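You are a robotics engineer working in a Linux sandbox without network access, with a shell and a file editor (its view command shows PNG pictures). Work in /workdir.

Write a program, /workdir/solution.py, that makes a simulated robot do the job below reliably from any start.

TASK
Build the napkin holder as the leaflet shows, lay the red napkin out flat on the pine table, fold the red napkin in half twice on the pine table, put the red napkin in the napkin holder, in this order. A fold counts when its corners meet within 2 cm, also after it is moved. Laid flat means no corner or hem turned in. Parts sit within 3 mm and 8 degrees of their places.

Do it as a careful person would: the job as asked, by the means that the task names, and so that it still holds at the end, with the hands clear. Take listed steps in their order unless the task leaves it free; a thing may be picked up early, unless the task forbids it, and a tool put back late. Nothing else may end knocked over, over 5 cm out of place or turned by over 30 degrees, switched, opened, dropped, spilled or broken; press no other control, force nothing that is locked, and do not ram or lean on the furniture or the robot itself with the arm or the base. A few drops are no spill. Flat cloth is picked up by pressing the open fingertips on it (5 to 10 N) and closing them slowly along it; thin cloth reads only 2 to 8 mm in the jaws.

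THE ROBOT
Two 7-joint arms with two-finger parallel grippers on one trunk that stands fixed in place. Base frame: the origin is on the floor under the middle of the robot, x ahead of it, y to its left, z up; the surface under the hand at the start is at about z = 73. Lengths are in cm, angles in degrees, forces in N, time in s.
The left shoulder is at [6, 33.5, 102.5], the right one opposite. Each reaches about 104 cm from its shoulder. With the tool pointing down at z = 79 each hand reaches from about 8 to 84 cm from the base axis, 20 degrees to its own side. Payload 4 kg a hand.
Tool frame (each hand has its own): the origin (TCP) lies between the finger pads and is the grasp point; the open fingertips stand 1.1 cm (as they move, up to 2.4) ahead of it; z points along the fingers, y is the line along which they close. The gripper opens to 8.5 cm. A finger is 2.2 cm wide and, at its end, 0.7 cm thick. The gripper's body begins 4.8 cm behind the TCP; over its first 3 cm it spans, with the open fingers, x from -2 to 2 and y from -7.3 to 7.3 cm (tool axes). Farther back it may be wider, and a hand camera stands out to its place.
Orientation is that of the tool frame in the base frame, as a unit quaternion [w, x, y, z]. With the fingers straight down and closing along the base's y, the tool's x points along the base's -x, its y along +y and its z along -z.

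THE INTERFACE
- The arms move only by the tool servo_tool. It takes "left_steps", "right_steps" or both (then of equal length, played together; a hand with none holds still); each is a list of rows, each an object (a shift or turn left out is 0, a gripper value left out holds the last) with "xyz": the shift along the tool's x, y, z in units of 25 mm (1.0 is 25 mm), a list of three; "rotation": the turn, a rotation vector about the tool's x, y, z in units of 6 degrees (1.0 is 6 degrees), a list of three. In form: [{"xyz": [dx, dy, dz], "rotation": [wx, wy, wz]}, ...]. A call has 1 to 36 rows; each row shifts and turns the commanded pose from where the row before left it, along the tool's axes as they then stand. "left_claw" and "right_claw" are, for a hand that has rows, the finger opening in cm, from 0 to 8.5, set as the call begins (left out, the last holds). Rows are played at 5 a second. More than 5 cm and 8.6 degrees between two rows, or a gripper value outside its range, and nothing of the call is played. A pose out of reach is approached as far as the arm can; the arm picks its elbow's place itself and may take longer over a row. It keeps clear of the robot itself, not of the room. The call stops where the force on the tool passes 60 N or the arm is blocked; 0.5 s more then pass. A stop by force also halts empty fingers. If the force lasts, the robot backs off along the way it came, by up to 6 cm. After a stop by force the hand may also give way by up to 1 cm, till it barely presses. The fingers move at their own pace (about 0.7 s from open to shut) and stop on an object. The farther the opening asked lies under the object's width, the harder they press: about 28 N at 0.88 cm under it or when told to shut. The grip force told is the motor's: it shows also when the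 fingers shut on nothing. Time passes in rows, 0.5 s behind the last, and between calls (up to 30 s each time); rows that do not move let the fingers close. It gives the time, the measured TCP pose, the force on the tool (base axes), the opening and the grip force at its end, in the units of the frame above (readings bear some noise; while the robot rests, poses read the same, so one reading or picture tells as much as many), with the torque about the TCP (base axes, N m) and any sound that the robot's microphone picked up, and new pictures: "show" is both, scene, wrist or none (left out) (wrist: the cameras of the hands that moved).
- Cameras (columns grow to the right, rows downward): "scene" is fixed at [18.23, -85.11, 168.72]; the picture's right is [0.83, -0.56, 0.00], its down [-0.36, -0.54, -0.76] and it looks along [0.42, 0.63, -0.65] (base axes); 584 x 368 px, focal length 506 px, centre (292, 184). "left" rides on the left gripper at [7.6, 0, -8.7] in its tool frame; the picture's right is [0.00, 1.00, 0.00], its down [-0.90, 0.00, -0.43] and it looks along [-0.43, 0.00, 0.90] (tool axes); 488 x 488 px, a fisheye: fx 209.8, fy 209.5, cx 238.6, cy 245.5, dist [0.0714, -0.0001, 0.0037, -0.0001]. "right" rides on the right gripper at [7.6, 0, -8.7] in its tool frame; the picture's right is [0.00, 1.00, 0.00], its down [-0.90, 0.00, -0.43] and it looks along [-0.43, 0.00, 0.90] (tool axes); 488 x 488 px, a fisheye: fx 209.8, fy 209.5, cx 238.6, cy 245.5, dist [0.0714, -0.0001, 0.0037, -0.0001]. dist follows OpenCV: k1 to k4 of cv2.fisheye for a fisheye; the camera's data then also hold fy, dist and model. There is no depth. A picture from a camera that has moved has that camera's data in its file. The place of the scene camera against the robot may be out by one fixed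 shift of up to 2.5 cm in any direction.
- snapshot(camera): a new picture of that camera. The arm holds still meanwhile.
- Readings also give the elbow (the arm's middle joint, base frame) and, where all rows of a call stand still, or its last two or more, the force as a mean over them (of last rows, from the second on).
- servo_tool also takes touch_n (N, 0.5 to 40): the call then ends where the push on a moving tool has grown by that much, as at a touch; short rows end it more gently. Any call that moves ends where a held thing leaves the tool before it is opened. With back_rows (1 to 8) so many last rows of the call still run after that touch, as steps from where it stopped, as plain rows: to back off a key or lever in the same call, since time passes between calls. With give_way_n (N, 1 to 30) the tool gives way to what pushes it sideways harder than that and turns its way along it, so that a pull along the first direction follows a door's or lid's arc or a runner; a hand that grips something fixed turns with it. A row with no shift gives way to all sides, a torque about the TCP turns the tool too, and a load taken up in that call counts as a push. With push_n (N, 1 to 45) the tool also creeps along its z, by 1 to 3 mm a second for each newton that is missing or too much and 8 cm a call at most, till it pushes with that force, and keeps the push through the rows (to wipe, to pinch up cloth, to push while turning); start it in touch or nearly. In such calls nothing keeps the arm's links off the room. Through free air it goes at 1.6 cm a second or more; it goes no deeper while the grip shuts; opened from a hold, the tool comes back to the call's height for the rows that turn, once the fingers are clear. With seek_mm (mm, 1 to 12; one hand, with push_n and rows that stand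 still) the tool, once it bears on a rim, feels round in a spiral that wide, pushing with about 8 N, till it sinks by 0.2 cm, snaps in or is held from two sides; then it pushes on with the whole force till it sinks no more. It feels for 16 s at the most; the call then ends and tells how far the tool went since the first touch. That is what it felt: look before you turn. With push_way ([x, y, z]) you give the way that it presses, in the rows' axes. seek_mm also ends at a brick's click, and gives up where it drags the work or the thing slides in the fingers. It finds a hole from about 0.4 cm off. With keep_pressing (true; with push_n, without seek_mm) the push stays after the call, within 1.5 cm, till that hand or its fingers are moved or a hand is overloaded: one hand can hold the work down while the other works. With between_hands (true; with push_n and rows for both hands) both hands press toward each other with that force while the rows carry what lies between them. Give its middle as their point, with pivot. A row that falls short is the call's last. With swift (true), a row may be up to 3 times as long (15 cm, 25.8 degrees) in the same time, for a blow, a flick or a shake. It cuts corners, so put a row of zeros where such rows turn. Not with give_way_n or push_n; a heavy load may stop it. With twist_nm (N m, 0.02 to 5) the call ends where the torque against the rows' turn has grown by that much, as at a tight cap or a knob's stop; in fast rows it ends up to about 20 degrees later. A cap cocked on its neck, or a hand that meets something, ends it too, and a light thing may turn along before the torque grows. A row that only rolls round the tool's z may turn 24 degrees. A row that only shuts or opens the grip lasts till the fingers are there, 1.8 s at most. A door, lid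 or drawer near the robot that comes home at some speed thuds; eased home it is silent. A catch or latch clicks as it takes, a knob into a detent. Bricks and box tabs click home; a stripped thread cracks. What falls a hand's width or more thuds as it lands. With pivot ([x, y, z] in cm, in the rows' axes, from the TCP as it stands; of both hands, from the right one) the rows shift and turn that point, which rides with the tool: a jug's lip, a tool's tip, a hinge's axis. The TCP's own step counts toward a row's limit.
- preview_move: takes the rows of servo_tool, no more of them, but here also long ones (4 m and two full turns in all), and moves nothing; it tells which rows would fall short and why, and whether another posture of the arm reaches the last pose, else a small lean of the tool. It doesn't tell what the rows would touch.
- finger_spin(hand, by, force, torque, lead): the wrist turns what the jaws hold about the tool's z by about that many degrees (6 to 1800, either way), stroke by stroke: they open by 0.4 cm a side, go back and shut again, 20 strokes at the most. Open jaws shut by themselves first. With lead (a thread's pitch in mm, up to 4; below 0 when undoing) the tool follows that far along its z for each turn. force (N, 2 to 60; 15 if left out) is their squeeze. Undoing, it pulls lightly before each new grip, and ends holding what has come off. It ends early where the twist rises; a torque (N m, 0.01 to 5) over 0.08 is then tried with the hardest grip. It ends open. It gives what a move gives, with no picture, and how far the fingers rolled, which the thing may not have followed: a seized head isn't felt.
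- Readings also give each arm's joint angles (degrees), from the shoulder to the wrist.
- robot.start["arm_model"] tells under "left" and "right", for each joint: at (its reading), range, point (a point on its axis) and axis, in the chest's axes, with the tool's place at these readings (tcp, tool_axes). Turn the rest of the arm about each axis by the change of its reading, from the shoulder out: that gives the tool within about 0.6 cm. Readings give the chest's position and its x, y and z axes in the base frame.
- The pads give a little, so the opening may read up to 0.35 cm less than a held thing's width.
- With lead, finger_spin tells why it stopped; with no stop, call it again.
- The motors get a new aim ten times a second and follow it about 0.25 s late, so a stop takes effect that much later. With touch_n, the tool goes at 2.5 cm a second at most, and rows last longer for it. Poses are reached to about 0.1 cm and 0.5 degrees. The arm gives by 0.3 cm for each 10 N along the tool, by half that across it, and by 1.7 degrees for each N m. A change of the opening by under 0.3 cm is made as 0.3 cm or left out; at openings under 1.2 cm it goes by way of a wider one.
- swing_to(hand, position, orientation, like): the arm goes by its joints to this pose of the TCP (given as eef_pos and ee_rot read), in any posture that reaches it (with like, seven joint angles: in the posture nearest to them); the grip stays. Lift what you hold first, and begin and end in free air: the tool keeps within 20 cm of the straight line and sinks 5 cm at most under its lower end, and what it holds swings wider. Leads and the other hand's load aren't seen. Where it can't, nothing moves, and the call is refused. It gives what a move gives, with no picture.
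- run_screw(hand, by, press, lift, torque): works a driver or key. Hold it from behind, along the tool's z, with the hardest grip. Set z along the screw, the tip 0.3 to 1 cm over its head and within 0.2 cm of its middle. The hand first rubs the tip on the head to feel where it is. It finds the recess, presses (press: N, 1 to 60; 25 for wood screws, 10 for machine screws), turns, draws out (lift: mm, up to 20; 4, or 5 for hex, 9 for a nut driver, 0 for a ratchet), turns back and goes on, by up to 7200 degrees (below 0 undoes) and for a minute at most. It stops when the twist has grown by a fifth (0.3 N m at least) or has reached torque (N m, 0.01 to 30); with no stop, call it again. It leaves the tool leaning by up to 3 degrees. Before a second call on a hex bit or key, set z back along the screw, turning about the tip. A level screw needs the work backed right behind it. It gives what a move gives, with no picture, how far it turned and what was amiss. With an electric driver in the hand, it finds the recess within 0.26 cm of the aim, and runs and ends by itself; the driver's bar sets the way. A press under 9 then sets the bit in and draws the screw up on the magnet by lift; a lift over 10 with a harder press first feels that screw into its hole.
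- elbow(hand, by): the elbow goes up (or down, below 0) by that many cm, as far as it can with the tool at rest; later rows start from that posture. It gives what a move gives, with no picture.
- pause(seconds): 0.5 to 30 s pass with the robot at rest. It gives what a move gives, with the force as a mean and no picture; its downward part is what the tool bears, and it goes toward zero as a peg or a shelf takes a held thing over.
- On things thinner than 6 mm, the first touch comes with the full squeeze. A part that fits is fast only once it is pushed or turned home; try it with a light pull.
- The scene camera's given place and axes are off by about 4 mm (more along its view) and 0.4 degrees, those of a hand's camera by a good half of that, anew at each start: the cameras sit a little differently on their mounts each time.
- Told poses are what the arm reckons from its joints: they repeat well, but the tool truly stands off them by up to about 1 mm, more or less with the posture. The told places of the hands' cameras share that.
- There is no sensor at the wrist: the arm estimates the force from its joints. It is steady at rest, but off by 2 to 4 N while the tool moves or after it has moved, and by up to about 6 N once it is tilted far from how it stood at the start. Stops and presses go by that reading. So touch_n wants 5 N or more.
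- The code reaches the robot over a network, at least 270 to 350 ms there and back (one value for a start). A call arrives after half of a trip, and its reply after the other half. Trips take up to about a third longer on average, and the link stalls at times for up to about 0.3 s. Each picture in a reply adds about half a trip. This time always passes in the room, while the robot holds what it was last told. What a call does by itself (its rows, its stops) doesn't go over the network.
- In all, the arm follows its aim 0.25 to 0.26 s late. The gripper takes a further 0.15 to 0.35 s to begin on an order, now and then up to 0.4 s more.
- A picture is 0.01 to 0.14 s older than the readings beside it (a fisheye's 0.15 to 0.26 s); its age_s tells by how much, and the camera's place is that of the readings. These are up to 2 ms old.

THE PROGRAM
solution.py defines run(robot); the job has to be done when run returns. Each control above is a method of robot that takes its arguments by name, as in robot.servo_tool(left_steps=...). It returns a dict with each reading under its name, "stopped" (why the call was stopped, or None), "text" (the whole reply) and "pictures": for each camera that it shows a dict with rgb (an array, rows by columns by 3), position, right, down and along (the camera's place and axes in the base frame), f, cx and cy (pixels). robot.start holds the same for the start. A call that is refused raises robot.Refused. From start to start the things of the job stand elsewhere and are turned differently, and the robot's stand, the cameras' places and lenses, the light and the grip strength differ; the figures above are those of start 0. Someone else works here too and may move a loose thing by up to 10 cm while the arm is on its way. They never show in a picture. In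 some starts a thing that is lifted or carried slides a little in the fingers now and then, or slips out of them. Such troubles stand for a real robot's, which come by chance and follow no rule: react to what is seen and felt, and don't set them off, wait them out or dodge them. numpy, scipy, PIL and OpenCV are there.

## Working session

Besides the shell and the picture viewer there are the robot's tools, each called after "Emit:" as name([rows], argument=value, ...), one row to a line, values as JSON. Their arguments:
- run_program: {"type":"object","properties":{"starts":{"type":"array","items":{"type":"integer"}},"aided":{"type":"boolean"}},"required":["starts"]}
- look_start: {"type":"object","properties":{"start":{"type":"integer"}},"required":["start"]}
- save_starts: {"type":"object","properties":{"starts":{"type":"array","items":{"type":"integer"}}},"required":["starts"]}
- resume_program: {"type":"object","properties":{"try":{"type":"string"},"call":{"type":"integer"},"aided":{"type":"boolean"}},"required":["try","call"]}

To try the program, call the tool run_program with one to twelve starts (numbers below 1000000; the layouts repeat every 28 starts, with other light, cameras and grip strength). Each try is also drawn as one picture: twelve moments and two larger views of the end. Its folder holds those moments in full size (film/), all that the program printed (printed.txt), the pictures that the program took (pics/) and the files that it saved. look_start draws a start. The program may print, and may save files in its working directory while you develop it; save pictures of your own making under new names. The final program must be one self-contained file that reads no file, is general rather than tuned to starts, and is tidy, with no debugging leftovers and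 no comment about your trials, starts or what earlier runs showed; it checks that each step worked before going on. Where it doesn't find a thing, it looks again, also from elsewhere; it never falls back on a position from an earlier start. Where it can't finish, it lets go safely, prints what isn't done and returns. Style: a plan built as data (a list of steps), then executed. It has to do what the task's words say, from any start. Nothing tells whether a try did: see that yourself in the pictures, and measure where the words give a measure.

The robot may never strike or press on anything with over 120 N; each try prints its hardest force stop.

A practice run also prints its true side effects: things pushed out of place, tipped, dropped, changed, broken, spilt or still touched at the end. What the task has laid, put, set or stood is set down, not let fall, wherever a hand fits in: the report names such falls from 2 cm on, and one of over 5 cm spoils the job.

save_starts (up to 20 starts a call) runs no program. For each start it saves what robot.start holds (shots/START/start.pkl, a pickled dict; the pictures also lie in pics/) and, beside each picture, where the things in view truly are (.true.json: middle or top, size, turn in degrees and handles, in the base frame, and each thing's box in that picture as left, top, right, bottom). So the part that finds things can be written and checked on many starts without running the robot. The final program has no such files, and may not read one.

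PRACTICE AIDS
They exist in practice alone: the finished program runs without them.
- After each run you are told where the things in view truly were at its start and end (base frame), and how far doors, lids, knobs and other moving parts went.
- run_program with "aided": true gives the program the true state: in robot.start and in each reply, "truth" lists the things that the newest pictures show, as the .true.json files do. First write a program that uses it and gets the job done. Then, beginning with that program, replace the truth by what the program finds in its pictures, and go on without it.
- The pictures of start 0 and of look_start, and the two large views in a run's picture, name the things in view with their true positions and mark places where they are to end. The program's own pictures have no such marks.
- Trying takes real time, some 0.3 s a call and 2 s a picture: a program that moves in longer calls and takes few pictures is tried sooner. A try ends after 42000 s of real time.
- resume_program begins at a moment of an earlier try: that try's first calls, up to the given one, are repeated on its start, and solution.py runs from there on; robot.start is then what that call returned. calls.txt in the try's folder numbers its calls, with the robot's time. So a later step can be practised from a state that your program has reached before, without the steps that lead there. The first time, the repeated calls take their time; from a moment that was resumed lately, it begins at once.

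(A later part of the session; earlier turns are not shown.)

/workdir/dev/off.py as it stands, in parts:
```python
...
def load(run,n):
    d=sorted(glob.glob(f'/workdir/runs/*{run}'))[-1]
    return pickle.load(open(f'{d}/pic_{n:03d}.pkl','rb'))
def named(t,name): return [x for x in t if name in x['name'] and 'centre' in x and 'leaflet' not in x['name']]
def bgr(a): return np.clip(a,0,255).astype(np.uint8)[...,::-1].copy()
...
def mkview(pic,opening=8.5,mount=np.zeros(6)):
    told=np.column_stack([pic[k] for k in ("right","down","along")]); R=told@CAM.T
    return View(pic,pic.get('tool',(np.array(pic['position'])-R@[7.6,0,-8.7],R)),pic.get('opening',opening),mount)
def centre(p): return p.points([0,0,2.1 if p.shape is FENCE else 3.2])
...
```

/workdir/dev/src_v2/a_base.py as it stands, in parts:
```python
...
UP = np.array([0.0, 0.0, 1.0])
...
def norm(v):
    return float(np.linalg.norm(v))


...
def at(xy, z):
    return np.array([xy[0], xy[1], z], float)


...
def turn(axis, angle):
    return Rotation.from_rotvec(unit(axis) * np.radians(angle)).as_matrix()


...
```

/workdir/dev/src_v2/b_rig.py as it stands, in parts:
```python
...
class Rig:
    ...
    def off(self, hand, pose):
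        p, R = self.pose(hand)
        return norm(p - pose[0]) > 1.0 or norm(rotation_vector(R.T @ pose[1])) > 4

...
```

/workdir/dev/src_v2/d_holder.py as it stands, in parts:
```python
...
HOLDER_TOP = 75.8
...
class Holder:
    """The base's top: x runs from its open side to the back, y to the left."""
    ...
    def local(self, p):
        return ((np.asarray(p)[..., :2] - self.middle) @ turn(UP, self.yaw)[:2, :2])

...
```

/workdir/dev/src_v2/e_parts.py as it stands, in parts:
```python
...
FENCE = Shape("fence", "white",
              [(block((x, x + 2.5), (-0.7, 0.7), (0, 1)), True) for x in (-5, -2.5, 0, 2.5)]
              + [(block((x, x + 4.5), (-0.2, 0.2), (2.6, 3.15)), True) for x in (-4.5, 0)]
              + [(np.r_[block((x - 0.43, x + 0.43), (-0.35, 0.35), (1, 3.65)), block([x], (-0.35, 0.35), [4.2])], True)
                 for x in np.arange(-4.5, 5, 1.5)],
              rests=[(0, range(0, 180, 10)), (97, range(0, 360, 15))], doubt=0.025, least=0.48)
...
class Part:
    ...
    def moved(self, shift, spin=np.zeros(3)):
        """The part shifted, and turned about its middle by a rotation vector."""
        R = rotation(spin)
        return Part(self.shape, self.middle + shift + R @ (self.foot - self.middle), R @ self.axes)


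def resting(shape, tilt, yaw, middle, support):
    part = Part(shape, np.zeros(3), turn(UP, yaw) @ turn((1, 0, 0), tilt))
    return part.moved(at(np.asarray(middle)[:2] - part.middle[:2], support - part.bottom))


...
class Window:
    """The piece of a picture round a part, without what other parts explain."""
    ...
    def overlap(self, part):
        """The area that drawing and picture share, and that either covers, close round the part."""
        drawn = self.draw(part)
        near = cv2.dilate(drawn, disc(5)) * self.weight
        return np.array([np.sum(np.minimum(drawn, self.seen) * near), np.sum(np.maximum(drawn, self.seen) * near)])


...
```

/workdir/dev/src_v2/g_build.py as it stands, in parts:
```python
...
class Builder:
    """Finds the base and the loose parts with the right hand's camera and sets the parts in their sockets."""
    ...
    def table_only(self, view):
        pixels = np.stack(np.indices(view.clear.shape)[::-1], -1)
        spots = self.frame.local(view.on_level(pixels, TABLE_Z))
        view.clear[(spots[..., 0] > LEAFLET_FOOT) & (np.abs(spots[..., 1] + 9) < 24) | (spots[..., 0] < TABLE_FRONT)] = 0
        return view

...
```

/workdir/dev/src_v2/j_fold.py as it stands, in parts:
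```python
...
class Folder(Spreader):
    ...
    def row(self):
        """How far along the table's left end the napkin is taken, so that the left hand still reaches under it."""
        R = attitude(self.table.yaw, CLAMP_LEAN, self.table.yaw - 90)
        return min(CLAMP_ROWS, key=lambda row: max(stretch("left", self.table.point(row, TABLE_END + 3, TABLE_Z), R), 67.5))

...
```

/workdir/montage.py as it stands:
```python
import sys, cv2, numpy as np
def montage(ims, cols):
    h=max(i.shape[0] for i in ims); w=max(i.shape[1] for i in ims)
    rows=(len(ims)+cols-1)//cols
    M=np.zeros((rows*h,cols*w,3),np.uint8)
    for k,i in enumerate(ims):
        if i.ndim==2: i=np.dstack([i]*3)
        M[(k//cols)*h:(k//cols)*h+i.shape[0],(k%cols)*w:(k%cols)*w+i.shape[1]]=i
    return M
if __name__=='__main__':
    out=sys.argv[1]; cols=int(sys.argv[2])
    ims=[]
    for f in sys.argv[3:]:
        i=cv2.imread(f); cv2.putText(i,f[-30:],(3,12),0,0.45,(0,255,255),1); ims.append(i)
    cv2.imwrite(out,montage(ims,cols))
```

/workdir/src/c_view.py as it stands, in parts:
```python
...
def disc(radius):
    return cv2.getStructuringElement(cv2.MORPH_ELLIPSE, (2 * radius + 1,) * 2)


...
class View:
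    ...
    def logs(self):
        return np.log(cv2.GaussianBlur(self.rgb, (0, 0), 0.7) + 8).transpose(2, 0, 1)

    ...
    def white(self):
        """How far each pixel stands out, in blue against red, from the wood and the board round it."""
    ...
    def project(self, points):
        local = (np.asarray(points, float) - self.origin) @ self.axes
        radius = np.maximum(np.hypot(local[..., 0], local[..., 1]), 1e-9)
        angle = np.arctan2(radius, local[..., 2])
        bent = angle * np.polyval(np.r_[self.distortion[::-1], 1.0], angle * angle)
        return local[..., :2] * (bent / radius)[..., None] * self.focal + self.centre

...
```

```bash
cd /workdir && cat src/e_parts.py && cat dev/off.py && cat dev/t_glare.py
```

```text
# ---------------------------------------------------------------- finding fences and trees

SUPPORTS = (TABLE_Z, 74.2, HOLDER_TOP)
LEVEL_WAYS = np.eye(6)[[0, 1, 5]]


def frustum(*levels):
    return np.array([at(radius * toward(angle), z) for z, radius in levels for angle in range(0, 360, 20)])


@dataclass(eq=False)
class Shape:
    """A part as convex pieces (corners, whether it has the part's colour), z up from the middle of its foot.

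    It comes to rest at the tilts and yaws in `rests`. Its outline has to match the pictures by `least` to count as
    seen, and matches that differ by less than `doubt` count as equal.
    """
    name: str
    colour: str
    pieces: list
    rests: list
    doubt: float
    least: float

    @cached_property
    def corners(self):
        return np.concatenate([corners for corners, _ in self.pieces])

    @cached_property
    def body(self):
        """Points spread through the coloured pieces."""
        random = np.random.default_rng(0)
        return np.concatenate([random.dirichlet(np.full(len(corners), 0.4), 80 // len(self.pieces)) @ corners
                               for corners, coloured in self.pieces if coloured])


FENCE = Shape("fence", "white",
              [(block((x, x + 2.5), (-0.7, 0.7), (0, 1)), True) for x in (-5, -2.5, 0, 2.5)]
              + [(block((x, x + 4.5), (-0.2, 0.2), (2.6, 3.15)), True) for x in (-4.5, 0)]
              + [(np.r_[block((x - 0.43, x + 0.43), (-0.35, 0.35), (1, 3.65)), block([x], (-0.35, 0.35), [4.2])], True)
                 for x in np.arange(-4.5, 5, 1.5)],
              rests=[(0, range(0, 180, 10)), (97, range(0, 360, 15))], doubt=0.025, least=0.48)
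TREE = Shape("tree", "green",
             [(frustum((0, 1.2), (2.2, 1.2)), False), (frustum((2.2, 1.6), (3.5, 0.98)), True),
              (frustum((3.5, 1.27), (4.7, 0.66)), True), (frustum((4.7, 0.93), (5.8, 0.32)), True),
              (frustum((5.8, 0.32), (6.4, 0.02)), False)],
             rests=[(0, [0]), (104, range(0, 360, 30))], doubt=0.08, least=0.35)


@dataclass(eq=False)
class Part:
    shape: Shape
    foot: np.ndarray
    axes: np.ndarray
    match: float = 0.0

    def points(self, local):
        return np.asarray(local) @ self.axes.T + self.foot

    @property
    def middle(self):
        return self.points(self.shape.body.mean(0))

    @property
    def bottom(self):
        return self.points(self.shape.corners)[:, 2].min()

    @property
    def tilt(self):
        return float(np.degrees(np.arccos(np.clip(self.axes[2, 2], -1, 1))))

    def spun(self, angle):
        """The same part with its own axes turned about its z."""
        return Part(self.shape, self.foot, self.axes @ turn(UP, angle), self.match)

    def moved(self, shift, spin=np.zeros(3)):
        """The part shifted, and turned about its middle by a rotation vector."""
        R = rotation(spin)
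        return Part(self.shape, self.middle + shift + R @ (self.foot - self.middle), R @ self.axes)


def resting(shape, tilt, yaw, middle, support):
    part = Part(shape, np.zeros(3), turn(UP, yaw) @ turn((1, 0, 0), tilt))
    return part.moved(at(np.asarray(middle)[:2] - part.middle[:2], support - part.bottom))


def silhouette(view, part, corner, size):
    """The part's coloured area as the camera would see it, in a window of the picture."""
    canvas = np.zeros(size[::-1] * 3, np.uint8)
    corners = part.points(part.shape.corners)
    pixels = np.rint(((view.project(corners) - corner) * 3 + 1) * 16).astype(np.int32)
    ends = np.cumsum([len(piece) for piece, _ in part.shape.pieces])
    pieces = zip(np.split(pixels, ends), np.split(corners, ends), part.shape.pieces)
    for outline, _, (_, coloured) in sorted(pieces, key=lambda piece: -norm(piece[1].mean(0) - view.origin)):
        cv2.fillConvexPoly(canvas, cv2.convexHull(outline), 255 * coloured, shift=4)
    return cv2.resize(canvas, size, interpolation=cv2.INTER_AREA).astype(np.float32) / 255


def hide(view, parts):
    """A copy of the view that isn't trusted where these parts show."""
    size, view = np.array(view.clear.shape[::-1]), copy.copy(view)
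    for part in parts:
        view.clear = view.clear * (cv2.dilate(silhouette(view, part, np.zeros(2), size), disc(4)) < 0.5)
    return view


class Window:
    """The piece of a picture round a part, without what other parts explain."""

    def __init__(self, view, part, others):
        pixels = view.project(part.points(part.shape.corners))
        limit = np.array(view.rgb.shape[1::-1])
        self.view, self.corner = view, np.clip(pixels.min(0) - 14, 0, limit - 4).astype(int)
        self.size = np.clip(pixels.max(0) + 14, self.corner + 4, limit).astype(int) - self.corner
        crop = np.s_[self.corner[1]:self.corner[1] + self.size[1], self.corner[0]:self.corner[0] + self.size[0]]
        self.seen, self.weight = getattr(view, part.shape.colour)[crop], view.clear[crop].copy()
        for other in others:
            if norm(other.middle - part.middle) < 15:
                self.weight *= 1 - cv2.dilate(self.draw(other), disc(1))

    def draw(self, part):
        return silhouette(self.view, part, self.corner, self.size)

    def misses(self, part, blur):
        return cv2.GaussianBlur((self.draw(part) - self.seen) * self.weight, (0, 0), blur).ravel()

    def overlap(self, part):
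        """The area that drawing and picture share, and that either covers, close round the part."""
        drawn = self.draw(part)
        near = cv2.dilate(drawn, disc(5)) * self.weight
        return np.array([np.sum(np.minimum(drawn, self.seen) * near), np.sum(np.maximum(drawn, self.seen) * near)])


def fit_part(views, part, others=(), ways=np.eye(6), blurs=(4.0, 2.0, 1.0)):
    """Shifts and turns a part, along `ways` only, till its outline matches the pictures."""
    nudges = np.asarray(ways) * (0.1, 0.1, 0.1, 2, 2, 2)
    for blur in blurs:
        windows = [Window(view, part, others) for view in views]

        def misses(candidate):
            return np.concatenate([window.misses(candidate, blur) for window in windows])

        for _ in range(5):
            now = misses(part)
            slopes = np.array([misses(part.moved(nudge[:3], nudge[3:])) - now for nudge in nudges])
            step = np.linalg.solve(slopes @ slopes.T + np.eye(len(nudges)) * 0.2 / blur, -slopes @ now)
            trials = [part.moved(*np.split(step @ nudges * scale, 2)) for scale in (1.0, 2.0)]
            costs = [np.sum(misses(trial) ** 2) for trial in trials]
            if min(costs) > 0.998 * np.sum(now ** 2):
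                break
            part = trials[int(np.argmin(costs))]
    shared, covered = np.transpose([Window(view, part, others).overlap(part) for view in views])
    seen_twice = min(1.0, 0.6 + 2.5 * np.sort(np.r_[0, shared])[-2] / (shared.max() + 1))
    return Part(part.shape, part.foot, part.axes, float(seen_twice * shared.sum() / (covered.sum() + 30)))


def guesses(views, shape, grid, allowed):
    """Resting poses at which the part's colour fills its body in all pictures, best first."""
    levels, rim = np.arange(TABLE_Z + 0.3, 82.0, 0.6), 24
    volume = []
    for z in levels:
        points = grid.points(z)
        seen, clear = ([view.sample(getattr(view, key), points) for view in views] for key in (shape.colour, "clear"))
        least = np.min(np.where(np.array(clear) > 0.5, seen, 1.0), 0) * np.minimum(np.sum(clear, 0) / 2, 1)
        volume.append(np.pad(least.astype(np.float32), rim))

    def mean_at(points):
        cells = np.rint(np.c_[(points[:, 2] - levels[0]) / 0.6, points[:, :2] / grid.cell + rim]).astype(int)
        return sum(volume[k][i:i + grid.shape[0], j:j + grid.shape[1]] for k, i, j in cells) / len(cells)

    found = []
    for tilt, yaws in shape.rests:
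        scores, poses = [], list(itertools.product(yaws, SUPPORTS))
        for yaw, support in poses:
            body = resting(shape, tilt, 0, (0, 0), support).points(shape.body)
            half = np.abs(body[:, :2]).max(0) + 1.1
            ring = [at(half * toward(a)[:2] / np.abs(toward(a)).max(), body[:, 2].mean()) for a in range(0, 360, 12)]
            scores.append(mean_at(body @ turn(UP, yaw).T) - 0.8 * mean_at(ring @ turn(UP, yaw).T))
        best, which = np.max(scores, 0) * allowed, np.argmax(scores, 0)
        for cell in np.argwhere((best == ndimage.maximum_filter(best, 7)) & (best > 0.12)):
            yaw, support = poses[which[tuple(cell)]]
            found.append((best[tuple(cell)], resting(shape, tilt, yaw, grid.xy(cell), support)))
    return [part for _, part in sorted(found, key=lambda item: -item[0])]


def settle(views, part, others=(), supports=SUPPORTS):
    """The best fit near a part's pose: at rest on a level surface, unless a free pose matches clearly better."""
    shape = part.shape

    def level_fit(tilt, yaw, support):
        return fit_part(views, resting(shape, tilt, yaw, part.middle, support), others, LEVEL_WAYS)

    lying = shape.rests[1][0]
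    yaw = heading(part.axes[:, 2]) + 90 if part.tilt > 45 else heading(part.axes[:, 0])
    fits = [level_fit(lying if part.tilt > 45 else 0, yaw, support) for support in supports]
    if max(fit.match for fit in fits) < 0.8:
        turns = (0, 180) if shape is FENCE else (0, 120, 240)
        poses = [(0, yaw)] + [(lying, yaw + more) for more in turns]
        fits += [level_fit(*pose, support) for pose in poses for support in supports]
    level = max(fits, key=lambda fit: fit.match)
    free = fit_part(views, level, others, blurs=(2.0, 1.0))
    tipped = 3 < abs(free.tilt - level.tilt) < 50 and TABLE_Z - 0.6 < free.bottom < HOLDER_TOP + 0.6
    return free if tipped and free.match > level.match + shape.doubt else level


def find_parts(views, shape, grid, allowed, known=()):
    """The parts of that shape which the pictures show within the allowed cells, the clearest first."""
    starts = guesses(views, shape, grid, allowed)[:14]
    fits = [fit_part(views, start, known, LEVEL_WAYS, (2.5, 1.2)) for start in starts]
    parts = []
    for fit in sorted(fits, key=lambda fit: -fit.match):
        others = [*parts, *known]
        if fit.match > 0.3 and all(norm(fit.middle - other.middle) > 1.6 for other in others):
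            fit = settle(views, fit, others)
            if fit.match > shape.least:
                parts.append(fit)
    return sorted(parts, key=lambda part: -part.match)
# offline helpers
exec(open('/workdir/dev/dv.py').read())
import sys; sys.path.insert(0,'/workdir')
from montage import montage
def load(run,n):
    d=sorted(glob.glob(f'/workdir/runs/*{run}'))[-1]
    return pickle.load(open(f'{d}/pic_{n:03d}.pkl','rb'))
def named(t,name): return [x for x in t if name in x['name'] and 'centre' in x and 'leaflet' not in x['name']]
def bgr(a): return np.clip(a,0,255).astype(np.uint8)[...,::-1].copy()
STARTS=[2,5,6,7,8,13,16,20,22,25,26,27]

CAM=np.array([[0,1,0],[-0.903,0,-0.43],[-0.43,0,0.903]]).T
def mkview(pic,opening=8.5,mount=np.zeros(6)):
    told=np.column_stack([pic[k] for k in ("right","down","along")]); R=told@CAM.T
    return View(pic,pic.get('tool',(np.array(pic['position'])-R@[7.6,0,-8.7],R)),pic.get('opening',opening),mount)
def centre(p): return p.points([0,0,2.1 if p.shape is FENCE else 3.2])
def cmp(p,t):
    ts=named(t,p.shape.name); b=min(ts,key=lambda x:norm(centre(p)-x['centre']))
    dy=wrap(heading(p.axes[:,0])-b['yaw'],180) if p.shape is FENCE else 0
    return f"{np.round(centre(p)-b['centre'],1).tolist()} y{dy:.0f} t{p.tilt:.0f}/{b['tilt']} m{p.match:.2f}"
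def overlay(v,parts):
    im=cv2.resize(bgr(v.rgb),None,fx=2,fy=2)
    for p in parts:
        s=cv2.resize(silhouette(v,p,np.zeros(2,int),np.array([488,488])),None,fx=2,fy=2)
        cs,_=cv2.findContours((s>0.5).astype(np.uint8),cv2.RETR_LIST,cv2.CHAIN_APPROX_NONE); cv2.drawContours(im,cs,-1,(255,0,255),1)
    return im
def loadpic(run,n,cam='right'):
    import json
    f=glob.glob(f'/workdir/runs/{run}/pics/{n:03d}_{cam}.png')[0]; p=json.load(open(f[:-4]+'.json')); p['rgb']=cv2.imread(f)[...,::-1].copy(); return p
import sys,os
exec(open('/workdir/dev/off.py').read())
if len(sys.argv)>1 and sys.argv[1]=='old':
    for _f in sorted(glob.glob('/workdir/dev/src_v2/*.py')): exec(open(_f).read())
RUN='076_start1145'
vs=[mkview(loadpic(RUN,n)) for n in (14,17,20)]; H,sh=fit_holder(vs,Holder(np.array([63.3,-0.6]),3),calibrate=True); M=vs[0].mount
b=Builder(None); b.frame=b.holder=H; b.filled=['back','left']
V=lambda n:b.table_only(mkview(loadpic(RUN,n),8.5,M))
```

```bash
cd /workdir && diff src/c_view.py dev/c_view_try2.py; cat dev/t_white.py; cat dev/sol_glare.py | head -90; nproc
```

```text
8a9,15
> def backdrop(image, usable):
>     """The level of the wide surfaces in an image, without the small things on them."""
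>     crest = cv2.dilate(np.where(usable, image, np.float32(-9)), disc(7))
>     level = np.where(usable, cv2.erode(crest, disc(7)), np.float32(9))
>     return cv2.morphologyEx(level, cv2.MORPH_OPEN, disc(30))
> 
> 
64a72,90
>     def at_limit(self, channel):
>         limit = max(np.percentile(self.logs[channel][self.clear > 0.5], 99.5), 5.4)
>         return np.float32(np.clip((self.logs[channel] - limit + 0.055) / 0.03, 0, 1))
> 
>     @cached_property
>     def yellow(self):
>         return np.clip((self.logs[1] - self.logs[2] - 0.04) / 0.05, 0, 1)
> 
>     @cached_property
>     def burnt(self):
>         """1 where the picture is overexposed to white."""
>         return self.at_limit(1) * (1 - self.yellow)
> 
>     @cached_property
>     def glare(self):
>         """What is burnt because the wide wooden surface there is so bright."""
>         surface = cv2.dilate(backdrop(self.logs[2], self.clear > 0.5) * (self.clear > 0.5), disc(14))
>         return self.burnt * np.clip((surface - self.logs[2] + 0.07) / 0.03, 0, 1)
> 
68,71c94,95
<         red, green, blue = self.logs
<         seen, yellow = self.clear > 0.5, np.clip((green - blue - 0.04) / 0.05, 0, 1)
<         tops = (np.clip((c - max(np.percentile(c[seen], 99.5), 5.4) + 0.055) / 0.03, 0, 1) for c in (red, green))
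<         full_red, full_green = (cv2.dilate(np.float32(top), disc(1)) * yellow for top in tops)
---
>         (red, green, blue), seen = self.logs, self.clear > 0.5
>         full_red, full_green = (cv2.dilate(self.at_limit(k), disc(1)) * self.yellow + self.glare for k in (0, 1))
83,85c107
<         crest = cv2.dilate(np.where(usable, smooth, np.float32(-9)), disc(7))
<         ground = np.where(usable, cv2.erode(crest, disc(7)), np.float32(9))
<         ground = cv2.dilate(cv2.erode(ground, disc(30)), disc(30))
---
>         crest, ground = cv2.dilate(np.where(usable, smooth, np.float32(-9)), disc(7)), backdrop(smooth, usable)
90c112,113
<         return np.clip((tint - ground - 0.03) / np.clip(crest - ground - 0.05, 0.13, 0.18), 0, 1) * usable
---
>         bluer = (tint - ground - 0.03) / np.clip(crest - ground - 0.05, 0.13, 0.18)
>         return np.clip(bluer, self.burnt - self.glare, 1) * usable
exec(open('/workdir/dev/off.py').read())
import re,os
from multiprocessing import Pool
cv2.setNumThreads(1)
C=pickle.load(open('dev/close.pkl','rb'))
def base(v):
    red, blue, seen = v.true_red, v.logs[2], v.clear > 0.5
    tint = np.float32(blue - red + 0.15 * np.minimum(red, np.percentile(red[seen], 40)))
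    usable = (cv2.dilate(v.any_green, disc(1)) < 0.6) & seen
    smooth = cv2.GaussianBlur(tint, (0, 0), 1.5)
    crest = cv2.dilate(np.where(usable, smooth, np.float32(-9)), disc(7))
    ground = np.where(usable, cv2.erode(crest, disc(7)), np.float32(9))
    ground = cv2.dilate(cv2.erode(ground, disc(30)), disc(30))
    return tint,usable,smooth,crest,ground
def w0(v,b):
    tint,usable,smooth,crest,ground=b
    return np.clip((tint - ground - 0.03) / np.clip(crest - ground - 0.05, 0.13, 0.18), 0, 1) * usable
def wide(k,r=18):
    def f(v,b):
        tint,usable,smooth,crest,ground=b
        inner=cv2.erode(np.uint8(usable),disc(4))>0
        top=cv2.dilate(np.where(inner,cv2.GaussianBlur(tint,(0,0),2.0),np.float32(-9)),disc(r+7))
        ground=np.maximum(ground,top-k)
        return np.clip((tint - ground - 0.03) / np.clip(crest - ground - 0.05, 0.13, 0.18), 0, 1) * usable
    return f
V={'old':w0,'k.30':wide(.30),'k.25':wide(.25)}
exec(open('dev/white_variants.py').read()) if os.path.exists('dev/white_variants.py') else None
def case(c):
    run,ns,M,l=c
    try:
        ds=[load(run,n) for n in ns]; t=ds[-1][1]
        vs=[mkview(d[0]['right'],8.5,M) for d in ds]
    except Exception as e: return None
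    p,R=vs[-1].tool; tgt=p+R[:,2]*(p[2]-76)/-R[2,2]+2*R[:,0]
    al=named(t,'fence')+named(t,'tree')
    if not al: return None
    b=min(al,key=lambda x:norm(np.array(x['centre'][:2])-tgt[:2]))
    if 'fence' not in b['name'] or b['tilt']>5 or norm(np.array(b['centre'][:2])-tgt[:2])>5: return None
    up=Part(FENCE,np.array(b['centre'])-(0,0,2.1),turn(UP,b['yaw'])); bs=[base(v) for v in vs]; res={}
    sup=min(SUPPORTS,key=lambda s:abs(s-up.foot[2]))
    for k,f in V.items():
        for v,bb in zip(vs,bs): v.__dict__['white']=np.float32(f(v,bb))
        a=fit_part(vs,up.moved(np.array([.3,.3,0])),(),LEVEL_WAYS)
        ly=max(fit_part(vs,resting(FENCE,97,b['yaw']+m,up.middle,sup),(),LEVEL_WAYS).match for m in (0,180))
        e=(a.foot-up.foot)@up.axes
        res[k]=(a.match,a.match-ly,abs(e[0]),abs(e[1]))
    return run,ns,res
if __name__=='__main__':
    last={}
    for c in C: last[c[0].split('_')[1]]=c[0]
    C=[c for c in C if c[0]>'05' and not (c[0]=='072_start1112' and c[1][0]>204) and last[c[0].split('_')[1]]==c[0] and not (c[0]=='069_start1086' and c[1][0]>124)]
    with Pool(2) as P: R=[r for r in P.map(case,C) if r]
    print(len(C),len(R))
    for k in V:
        A=np.array([r[2][k] for r in R])
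        print(k,'match',np.round(np.percentile(A[:,0],(0,5,20,50)),2),'margin',np.round(np.percentile(A[:,1],(0,5,20,50)),2),'ex',np.round(np.percentile(A[:,2],(50,90,100)),2),'ey',np.round(np.percentile(A[:,3],(50,90,100)),2))
        print('   worst',[(r[0][-6:],r[1][0],round(r[2][k][0],2),round(r[2][k][1],2)) for r in sorted(R,key=lambda r:r[2][k][0])[:7]])
exec(open('/workdir/dev/off.py').read())
import os,random
random.seed(int(os.getcwd().split('start')[-1]))
def run(robot):
    global SPY
    SPY=spy=Spy(robot); rig=Rig(spy); b=Builder(rig); rig.park('left'); b.find_holder(); b.survey(FENCE); out=[]
    def shots():
        for pl in ((3,10,97),(6,1,96),(-3,5,97),(-6,-4,98),(-12,-6,102),(4,4,102),(-18,10,102)):
            rig.look_down('right',b.holder.point(*pl),claw=WIDE); out.append((pl,spy.n))
        pickle.dump((out,rig.mounts['right'],b.holder.middle,b.holder.yaw),open('data.pkl','wb'))
    for _ in range(4):
        pick,end=b.plan_fit([p for p in b.loose if p.shape is FENCE and p.tilt<45],'right'); grip=b.take(pick)
        if grip: break
        b.survey(FENCE)
    pose=Part(FENCE,b.holder.point(random.uniform(-6,2),random.uniform(-6,2)),turn(UP,random.uniform(0,70)))
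    if b.bring_down('right',grip,*grip.tool(pose)): b.let_go('right',3.2)
    shots()
    b.two_views(*grip.tool(pose)); out.append(('close',spy.n))
    R=attitude(heading(pose.axes[:,0])); a=touching(pose.points((0,-3,0)),R,0,HOLDER_TOP+3.0)
    rig.travel('right',a,R,claw=0); rig.move('right',a+5*pose.axes[:,1],R,step=0.5,touch_n=8)
    shots()
    b.two_views(*grip.tool(pose.moved(2.5*pose.axes[:,1]))); out.append(('close',spy.n))
    pickle.dump((out,rig.mounts['right'],b.holder.middle,b.holder.yaw),open('data.pkl','wb'))
2
```

```bash
cd /workdir && cat > dev/t_glare2.py <<'EOF'
import sys,os
exec(open('/workdir/dev/off.py').read())
from multiprocessing import Pool
cv2.setNumThreads(1)
S=[1002,1145,1149,1106,1113,1112]
def data(s):
    out,M,mid,yaw=pickle.load(open(f'/workdir/runs/077_start{s}/data.pkl','rb'))
    b=Builder(None); b.frame=b.holder=Holder(mid,yaw)
    def V(n):
        d=load(f'077_start{s}',n); return b.table_only(mkview(d[0]['right'],8.5,M)),d[1]
    return out,b,V
if __name__=='__main__':
    rows=[]
    for s in S:
        out,b,V=data(s); row=[];row2=[]
        print(s,len(out))
        for k in (0,4,7,8,12,15):
            if k>=len(out): continue
            v,t=V(out[k][1])
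            f=min(named(t,'fence'),key=lambda x:norm(np.array(x['centre'][:2])-b.holder.middle))
            c=np.clip(v.project(f['centre']).astype(int),60,428)
            cr=np.s_[c[1]-60:c[1]+60,c[0]-60:c[0]+60]
            row.append(np.hstack([bgr(v.rgb)[cr],bgr(np.repeat(v.white[...,None],3,2)*255)[cr]]))
            if k in(0,8): print('  ',np.round(b.holder.local(f['centre']),1),f['centre'][2],f['tilt'])
        while len(row)<6: row.append(row[0]*0)
        rows.append(np.hstack(row))
    cv2.imwrite('v/a.png',np.vstack(rows))
EOF
python dev/t_glare2.py
```

```text
1002 16
   [-1.9 -2.7] 77.9 0
   [-1.8 -3.2] 76.4 97
1145 16
   [-4.4 -3.6] 77.9 0
   [-4.1 -4.9] 76.4 97
1149 16
   [-1.6 -0.1] 77.9 0
   [-1.3 -0.6] 76.4 97
1106 16
   [-2.3 -3. ] 77.9 0
   [-5.3 -1.8] 76.4 97
1113 16
   [-5.6 -4.3] 77.9 0
   [-8.6 -2.8] 76.4 97
1112 16
   [-3.9 -4. ] 77.9 0
   [-6.2 -1.8] 76.4 97
```

View /workdir/v/a.png

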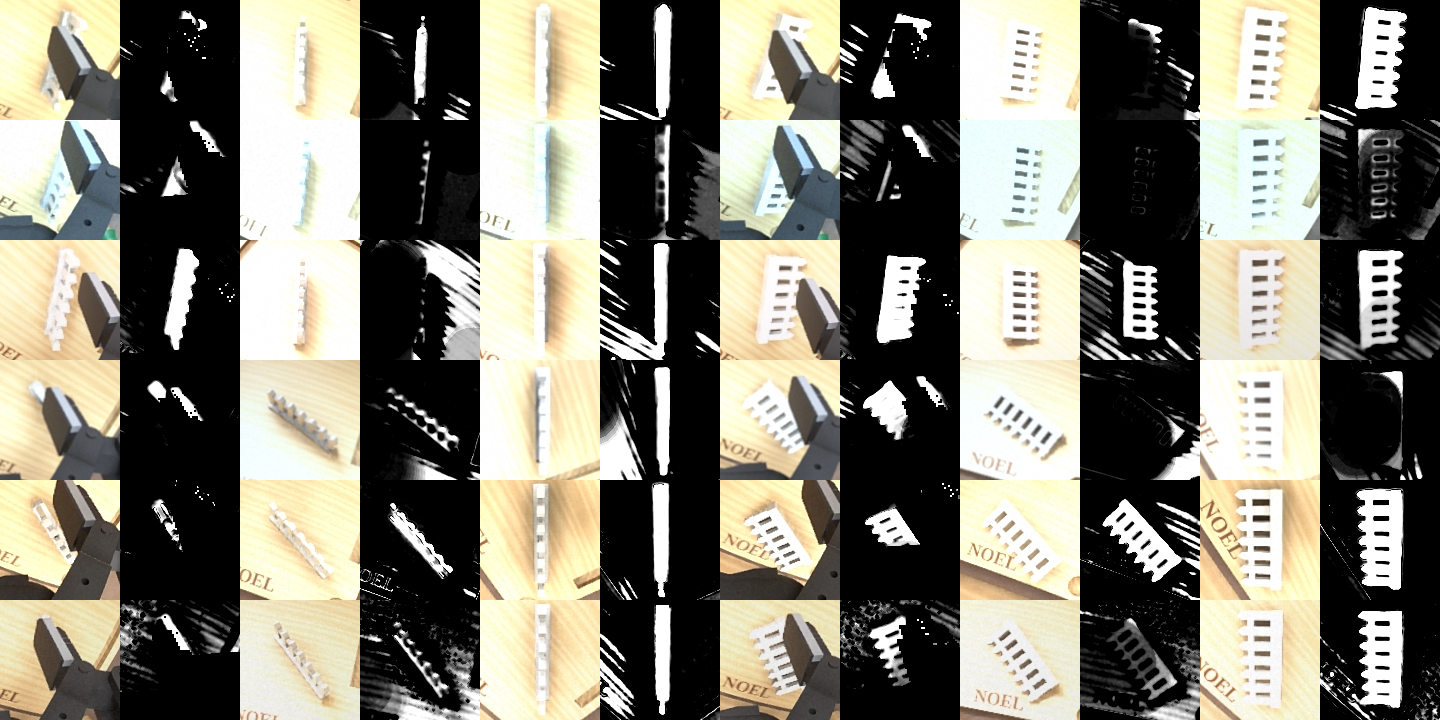

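```bash
cd /workdir && cat > dev/t_glare3.py <<'EOF'
exec(open('/workdir/dev/t_glare2.py').read().split("if __name__")[0])
rows=[]
for s in (1145,1106,1002):
    out,b,V=data(s)
    r1=[];r2=[]
    for k in (9,10,11,12,13,14):
        v,t=V(out[k][1]); r1.append(cv2.resize(bgr(v.rgb),(300,300),interpolation=cv2.INTER_AREA))
    rows.append(np.hstack(r1))
cv2.imwrite('v/a.png',np.vstack(rows))
EOF
python dev/t_glare3.py
```

```text
(no output)
```

View /workdir/v/a.png

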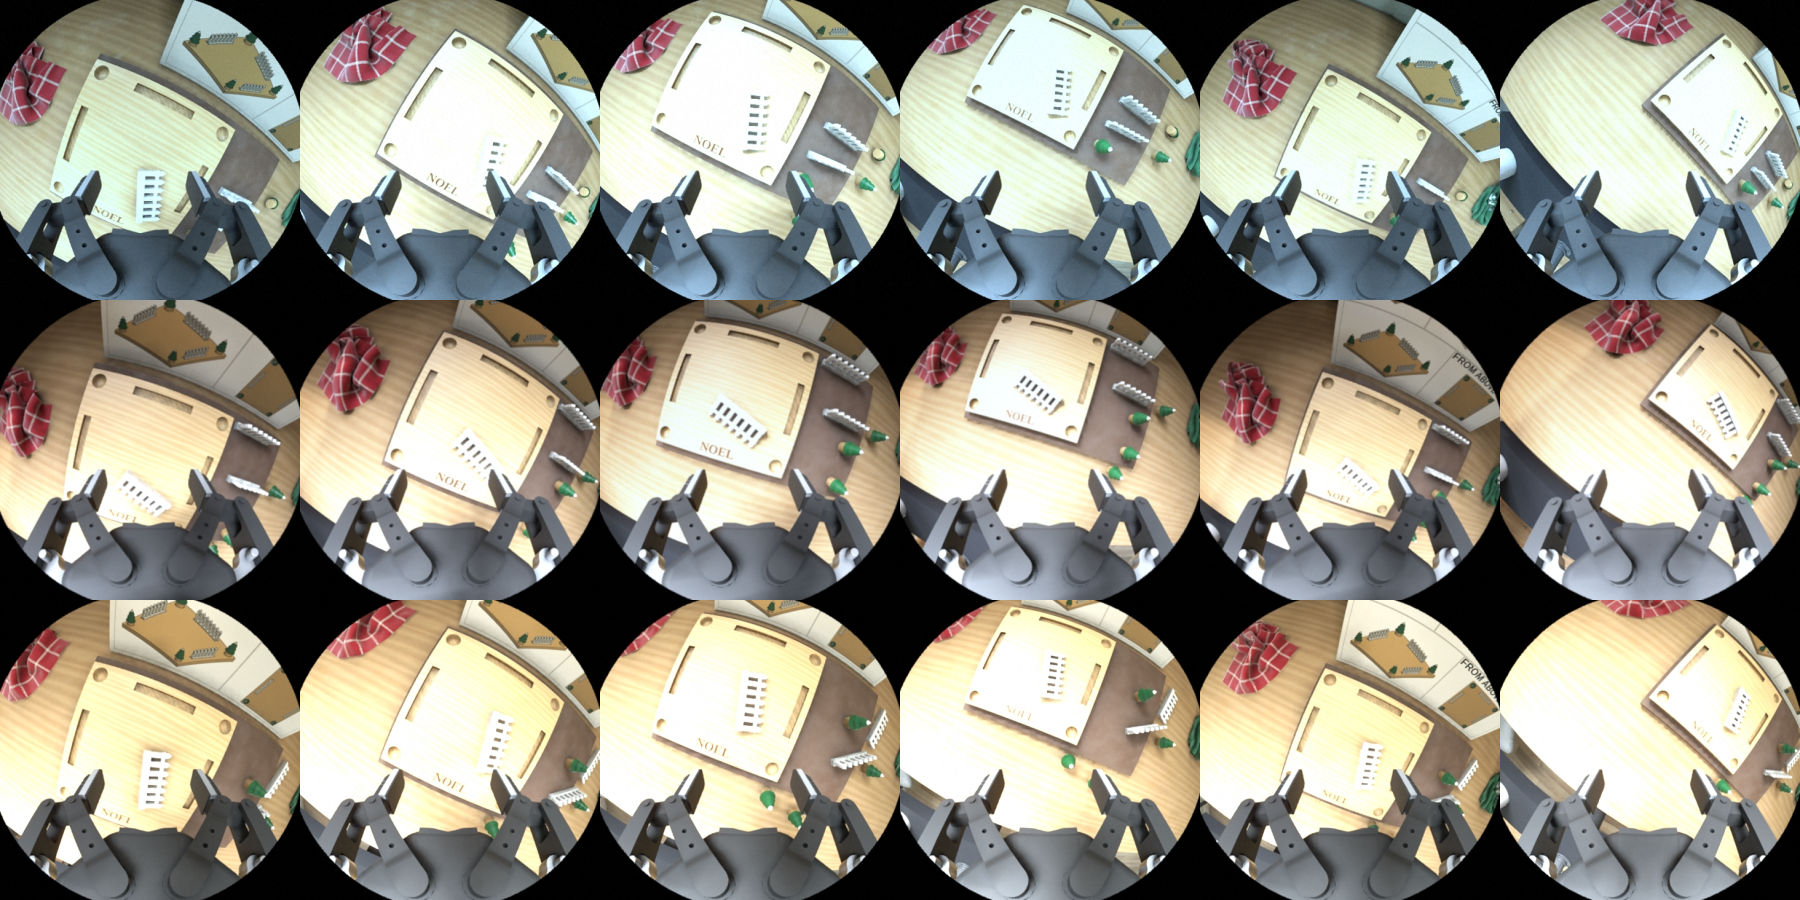

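```bash
cd /workdir && cat > dev/glare_variants.py <<'EOF'
def backdrop(image, usable):
    crest = cv2.dilate(np.where(usable, image, np.float32(-9)), disc(7))
    level = np.where(usable, cv2.erode(crest, disc(7)), np.float32(9))
    return cv2.morphologyEx(level, cv2.MORPH_OPEN, disc(30))
def white_of(v,red):
    blue, seen = v.logs[2], v.clear > 0.5
    tint = np.float32(blue - red + 0.15 * np.minimum(red, np.percentile(red[seen], 40)))
    usable = (cv2.dilate(v.any_green, disc(1)) < 0.6) & seen
    smooth = cv2.GaussianBlur(tint, (0, 0), 1.5)
    crest = cv2.dilate(np.where(usable, smooth, np.float32(-9)), disc(7))
    ground = backdrop(smooth,usable)
    board = ndimage.maximum_filter(np.where(usable & (ground < 9), ground, -9), 111)
    whitest = ndimage.maximum_filter(np.where(cv2.erode(np.uint8(usable), disc(4)), smooth, -9), 45)
    ground = np.maximum(ground, np.minimum(board, whitest - 0.31))
    return np.clip((tint - ground - 0.03) / np.clip(crest - ground - 0.05, 0.13, 0.18), 0, 1) * usable
def old(v): return white_of(v,v.true_red)
def var1(v,rel=False):
    red, green, blue = v.logs
    seen, yellow = v.clear > 0.5, np.clip((green - blue - 0.04) / 0.05, 0, 1)
    tops = [np.float32(np.clip((c - max(np.percentile(c[seen], 99.5), 5.4) + 0.055) / 0.03, 0, 1)) for c in (red, green)]
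    glare=tops[0]*tops[1]*(1-yellow)*np.clip((backdrop(blue,seen)-blue+0.07)/0.03,0,1)
    full_red, full_green = (cv2.dilate(top, disc(1)) * np.minimum(yellow+glare,1) for top in tops)
    wood = seen & (full_red == 0) & (red > 4.6) & (red - blue > 0.2)
    green = green + full_green * np.maximum(blue + np.median(np.r_[(green - blue)[wood], 0.28]) - green, 0)
    return white_of(v,red + full_red * np.maximum(green + np.median(np.r_[(red - green)[wood], 0.2]) - red, 0))
VAR={'old':old,'v1':var1}
EOF
cat > dev/t_glare4.py <<'EOF'
exec(open('/workdir/dev/t_glare2.py').read().split("if __name__")[0])
exec(open('/workdir/dev/glare_variants.py').read())
def truepart(b,t,v):
    f=min(named(t,'fence'),key=lambda x:norm(np.array(x['centre'][:2])-b.holder.middle))
    if f['tilt']<45: return [Part(FENCE,np.array(f['centre'])-(0,0,2.1),turn(UP,f['yaw']))]
    ps=[resting(FENCE,97,f['yaw']+m,f['centre'],HOLDER_TOP) for m in (0,180)]
    return [p.moved(at((f['centre']-centre(p))[:2],0)) for p in ps]
def case(a):
    s,k0=a
    out,b,V=data(s)
    ns=[o[1] for o in out[k0:k0+8]]; ns=ns[:7]+[ns[7]-2,ns[7]]
    vs=[V(n) for n in ns]; t=vs[1][1]; vs=[v for v,_ in vs]
    res={}
    for k,f in VAR.items():
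        for v in vs: v.__dict__['white']=np.float32(f(v))
        ps=truepart(b,t,vs[0])
        r=[[ (lambda o:o[0]/(o[1]+30))(Window(v,p,()).overlap(p)) for v in vs] for p in ps]
        res[k]=np.round(max(r,key=sum),2)
    return a,res
if __name__=='__main__':
    with Pool(2) as P:
        for a,res in P.map(case,[(s,k) for k in (0,8) for s in S]):
            for k,r in res.items(): print(a,k.ljust(4),' '.join(f'{x:.2f}' for x in r))
EOF
time python dev/t_glare4.py
```

```text
(1002, 0) old  0.46 0.77 0.75 0.85 0.72 0.75 0.55 0.51 0.75
(1002, 0) v1   0.47 0.78 0.75 0.83 0.65 0.75 0.64 0.53 0.75
(1145, 0) old  0.58 0.90 0.84 0.29 0.15 0.87 0.46 0.23 0.41
(1145, 0) v1   0.74 0.90 0.84 0.58 0.37 0.86 0.66 0.52 0.47
(1149, 0) old  0.87 0.57 0.84 0.65 0.06 0.79 0.68 0.45 0.79
(1149, 0) v1   0.87 0.57 0.84 0.67 0.29 0.79 0.73 0.45 0.80
(1106, 0) old  0.60 0.85 0.68 0.66 0.29 0.79 0.37 0.46 0.72
(1106, 0) v1   0.60 0.86 0.68 0.72 0.30 0.80 0.38 0.46 0.74
(1113, 0) old  0.54 0.60 0.73 0.85 0.76 0.73 0.54 0.65 0.91
(1113, 0) v1   0.55 0.60 0.73 0.84 0.76 0.73 0.54 0.65 0.91
(1112, 0) old  0.53 0.68 0.70 0.69 0.39 0.85 0.43 0.36 0.83
(1112, 0) v1   0.53 0.68 0.71 0.70 0.41 0.85 0.43 0.36 0.83
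(1002, 8) old  0.72 0.83 0.76 0.48 0.11 0.79 0.73 0.84 0.81
(1002, 8) v1   0.74 0.83 0.75 0.29 0.19 0.78 0.62 0.84 0.81
(1145, 8) old  0.30 0.83 0.03 0.02 0.01 0.20 0.08 0.30 0.20
(1145, 8) v1   0.53 0.80 0.14 0.26 0.40 0.30 0.21 0.49 0.30
(1149, 8) old  0.88 0.88 0.66 0.18 0.81 0.87 0.79 0.86 0.76
(1149, 8) v1   0.88 0.88 0.66 0.22 0.69 0.87 0.72 0.83 0.76
(1106, 8) old  0.74 0.83 0.13 0.30 0.08 0.47 0.27 0.04 0.12
(1106, 8) v1   0.81 0.83 0.22 0.38 0.33 0.28 0.39 0.20 0.19
(1113, 8) old  0.69 0.57 0.82 0.80 0.82 0.79 0.85 0.88 0.84
(1113, 8) v1   0.71 0.58 0.82 0.80 0.81 0.79 0.85 0.88 0.84
(1112, 8) old  0.68 0.77 0.90 0.30 0.28 0.83 0.81 0.50 0.88
(1112, 8) v1   0.68 0.77 0.89 0.20 0.52 0.83 0.83 0.50 0.88
real	0m20.102s
user	0m37.834s
sys	0m1.622s
```

```bash
cd /workdir && cat src/b_rig.py | sed -n 1,166p; tail -2 runs/077_start1145/calls.txt; tail -2 runs/077_start1106/calls.txt;  tail -2 runs/077_start1002/calls.txt
```

```text
# ---------------------------------------------------------------- the arms

PARK = {"left": (np.array([45.0, 45.0, 102.0]), attitude(10, 10, 10)),
        "right": (np.array([48.0, -35.0, 100.0]), attitude(0, 10, 0))}
ELBOW_UP = (0, 15, 0, 95, 0, 60)


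class Rig:
    """Absolute moves and pictures on top of the robot's relative rows."""

    def __init__(self, robot):
        self.robot = robot
        self.reading = robot.start
        self.mounts = {hand: np.zeros(6) for hand in HANDS}
        self.cameras = {}
        for hand in HANDS:
            (p, R), (origin, axes) = self.pose(hand), told_pose(robot.start["pictures"][hand])
            self.cameras[hand] = (origin - p) @ R, R.T @ axes

    def call(self, control, **arguments):
        reply = getattr(self.robot, control)(**arguments)
        if "left_eef_pos" in reply:
            self.reading = reply
        return reply

    def pose(self, hand):
        w, x, y, z = self.reading[hand + "_ee_rot"]
        return np.array(self.reading[hand + "_eef_pos"], float), Rotation.from_quat([x, y, z, w]).as_matrix()

    def place(self, hand):
        return self.pose(hand)[0]

    def opening(self, hand):
        return self.reading[hand + "_width"]

    def force(self, hand):
        return np.array(self.reading[hand + "_contact_force"], float)

    def joints(self, hand):
        return np.array(self.reading[hand + "_joint angles"], float)

    def _wound_yaw(self, hand):
        """The present yaw, with the whole turns that keep the last joint's stop out of any yaw change."""
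        p, R = self.pose(hand)
        roll = self.joints(hand)[6] * (-1 if hand == "left" else 1)
        guess = bearing(hand, wrist_of(p, R)) + roll
        return guess + wrap(split_attitude(R)[0] - guess)

    def paths(self, ways, step, swivel):
        """Row-by-row poses through each hand's waypoints; the hands pass their waypoints together."""
        keys = {}
        for hand, way in ways.items():
            p, R = self.pose(hand)
            keys[hand] = [np.r_[p, self._wound_yaw(hand), split_attitude(R)[1]]]
            for p, goal in way:
                R = R if goal is None else goal
                yaw, lean = split_attitude(R)
                last, middle = keys[hand][-1][3], bearing(hand, wrist_of(p, R))
                near = abs(wrap(yaw - last)) < 40
                keys[hand].append(np.r_[p, last + wrap(yaw - last) if near else middle + wrap(yaw - middle), lean])
        poses = {hand: [self.pose(hand)] for hand in ways}
        for k in range(len(next(iter(ways.values())))):
            legs = {hand: keys[hand][k + 1] - keys[hand][k] for hand in ways}
            count = int(max(max(norm(d[:3]) / step, (abs(d[3]) + norm(d[4:])) / swivel) for d in legs.values())) + 1
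            for hand, i in itertools.product(ways, range(1, count + 1)):
                key = keys[hand][k] + legs[hand] * i / count
                poses[hand].append((key[:3], rotation(key[4:]) @ attitude(key[3])))
        return poses

    @staticmethod
    def rows(poses):
        return [{"xyz": (R0.T @ (p1 - p0) / 2.5).tolist(), "rotation": (rotation_vector(R0.T @ R1) / 6).tolist()}
                for (p0, R0), (p1, R1) in zip(poses, poses[1:])]

    def follow(self, ways, step=4.0, swivel=8.0, claws=None, **options):
        """Moves the hands through their waypoints (place, attitude or None); tells why it stopped, if it did."""
        poses = self.paths(ways, step, swivel)
        rows = {hand: self.rows(poses[hand]) for hand in ways}
        claws = {hand + "_claw": float(width) for hand, width in (claws or {}).items()}
        for first in range(0, len(next(iter(rows.values()))), 36):
            steps = {hand + "_steps": part[first:first + 36] for hand, part in rows.items()}
            stopped = self.call("servo_tool", **steps, **claws, **options)["stopped"]
            if stopped:
                return stopped
        if not any(self.off(hand, poses[hand][-1]) for hand in ways) or "push_n" in options:
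            return None
        return "fell short"

    def off(self, hand, pose):
        p, R = self.pose(hand)
        return norm(p - pose[0]) > 1.0 or norm(rotation_vector(R.T @ pose[1])) > 4

    def move(self, hand, p, R=None, claw=None, **options):
        return self.follow({hand: [(np.asarray(p, float), R)]}, claws=None if claw is None else {hand: claw}, **options)

    def shift(self, hand, by, **options):
        return self.move(hand, self.place(hand) + by, **options)

    def stay(self, hands, count=1, claw=None, **options):
        """Rows that stand still, for the fingers to move or the tool to press."""
        for hand in hands:
            options[hand + "_steps"] = [{"xyz": [0, 0, 0]}] * count
            if claw is not None:
                options[hand + "_claw"] = float(claw)
        return self.call("servo_tool", **options)["stopped"]

    def over(self, hand, p, R, height):
        """Waypoints that go up, across with the TCP at `height` at least, and down to a pose."""
        here, now = self.pose(hand)
        way = [(drawn_in(hand, at(here, height), now), now)] if here[2] < height - 1 else []
        way += [(drawn_in(hand, at(p, height), R), R)] if p[2] < height - 1 else []
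        return way + [(drawn_in(hand, p, R), R)]

    def travel(self, hand, p, R, height=88.0, claw=None):
        return self.follow({hand: self.over(hand, p, R, height)}, claws=None if claw is None else {hand: claw})

    def park(self, hand):
        if self.off(hand, PARK[hand]):
            self.travel(hand, *PARK[hand], height=95)

    def put_down_all(self):
        """Lowers whatever the hands hold till it bears on something, lets go and draws them back."""
        holding = [hand for hand in HANDS if self.reading[hand + "_grip_force"] > 2 and self.opening(hand) > 0.1]
        if holding:
            self.follow({hand: [(at(self.place(hand), TABLE_Z + 2.5), None)] for hand in holding}, step=0.5, touch_n=7)
        for hand in holding:
            self.stay([hand], 4, claw=min(self.opening(hand) + 3, WIDE))
        for hand in HANDS:
            self.park(hand)

    def swing(self, hand, p, R, posture):
        """Takes the arm to a pose in free air, with its first six joints as near to these angles as they can be."""
        x, y, z, w = Rotation.from_matrix(R).as_quat()
        roll = wrap(split_attitude(R)[0] - bearing(hand, wrist_of(p, R))) * (-1 if hand == "left" else 1)
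        for _ in range(3):
            try:
                self.call("swing_to", hand=hand, position=p.tolist(), orientation=[w, x, y, z], like=[*posture, roll])
                return
            except self.robot.Refused as e:
                dbg('swing refused', str(e)[:150])
                self.shift(hand, 6 * UP + 4 * unit(p - self.place(hand)))
        self.travel(hand, p, R)

    def unwind(self, hand, limit):
        """Gives the arm its elbow-up posture again, if one of its rolling joints has drifted beyond the limit."""
        joints = self.joints(hand)
        if min(joints[1], joints[5]) < -5 or np.abs(joints[[0, 2, 4]]).max() > limit:
            self.park(hand)
            self.swing(hand, *PARK[hand], ELBOW_UP)

    def view(self, hand):
        """A picture from the hand's camera, taken at rest."""
        picture = self.call("snapshot", camera=hand)["pictures"][hand]
        origin, axes = told_pose(picture)
        R = axes @ self.cameras[hand][1].T
        return View(picture, (origin - R @ self.cameras[hand][0], R), self.opening(hand), self.mounts[hand])

    def look_down(self, hand, camera, yaw=None, lean=15.0, claw=None):
        """Takes a picture with the camera at this place, or as near to it as the arm goes."""
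        self.unwind(hand, 90)
        out = bearing(hand, camera)
        R = attitude(out if yaw is None else yaw, lean, out)
        self.travel(hand, camera - R @ self.cameras[hand][0], R, claw=claw)
        return self.view(hand)
62 114.2 s servo_tool
63 114.5 s snapshot
62 118.7 s servo_tool
63 119.1 s snapshot
62 113.7 s servo_tool
63 114.0 s snapshot
```

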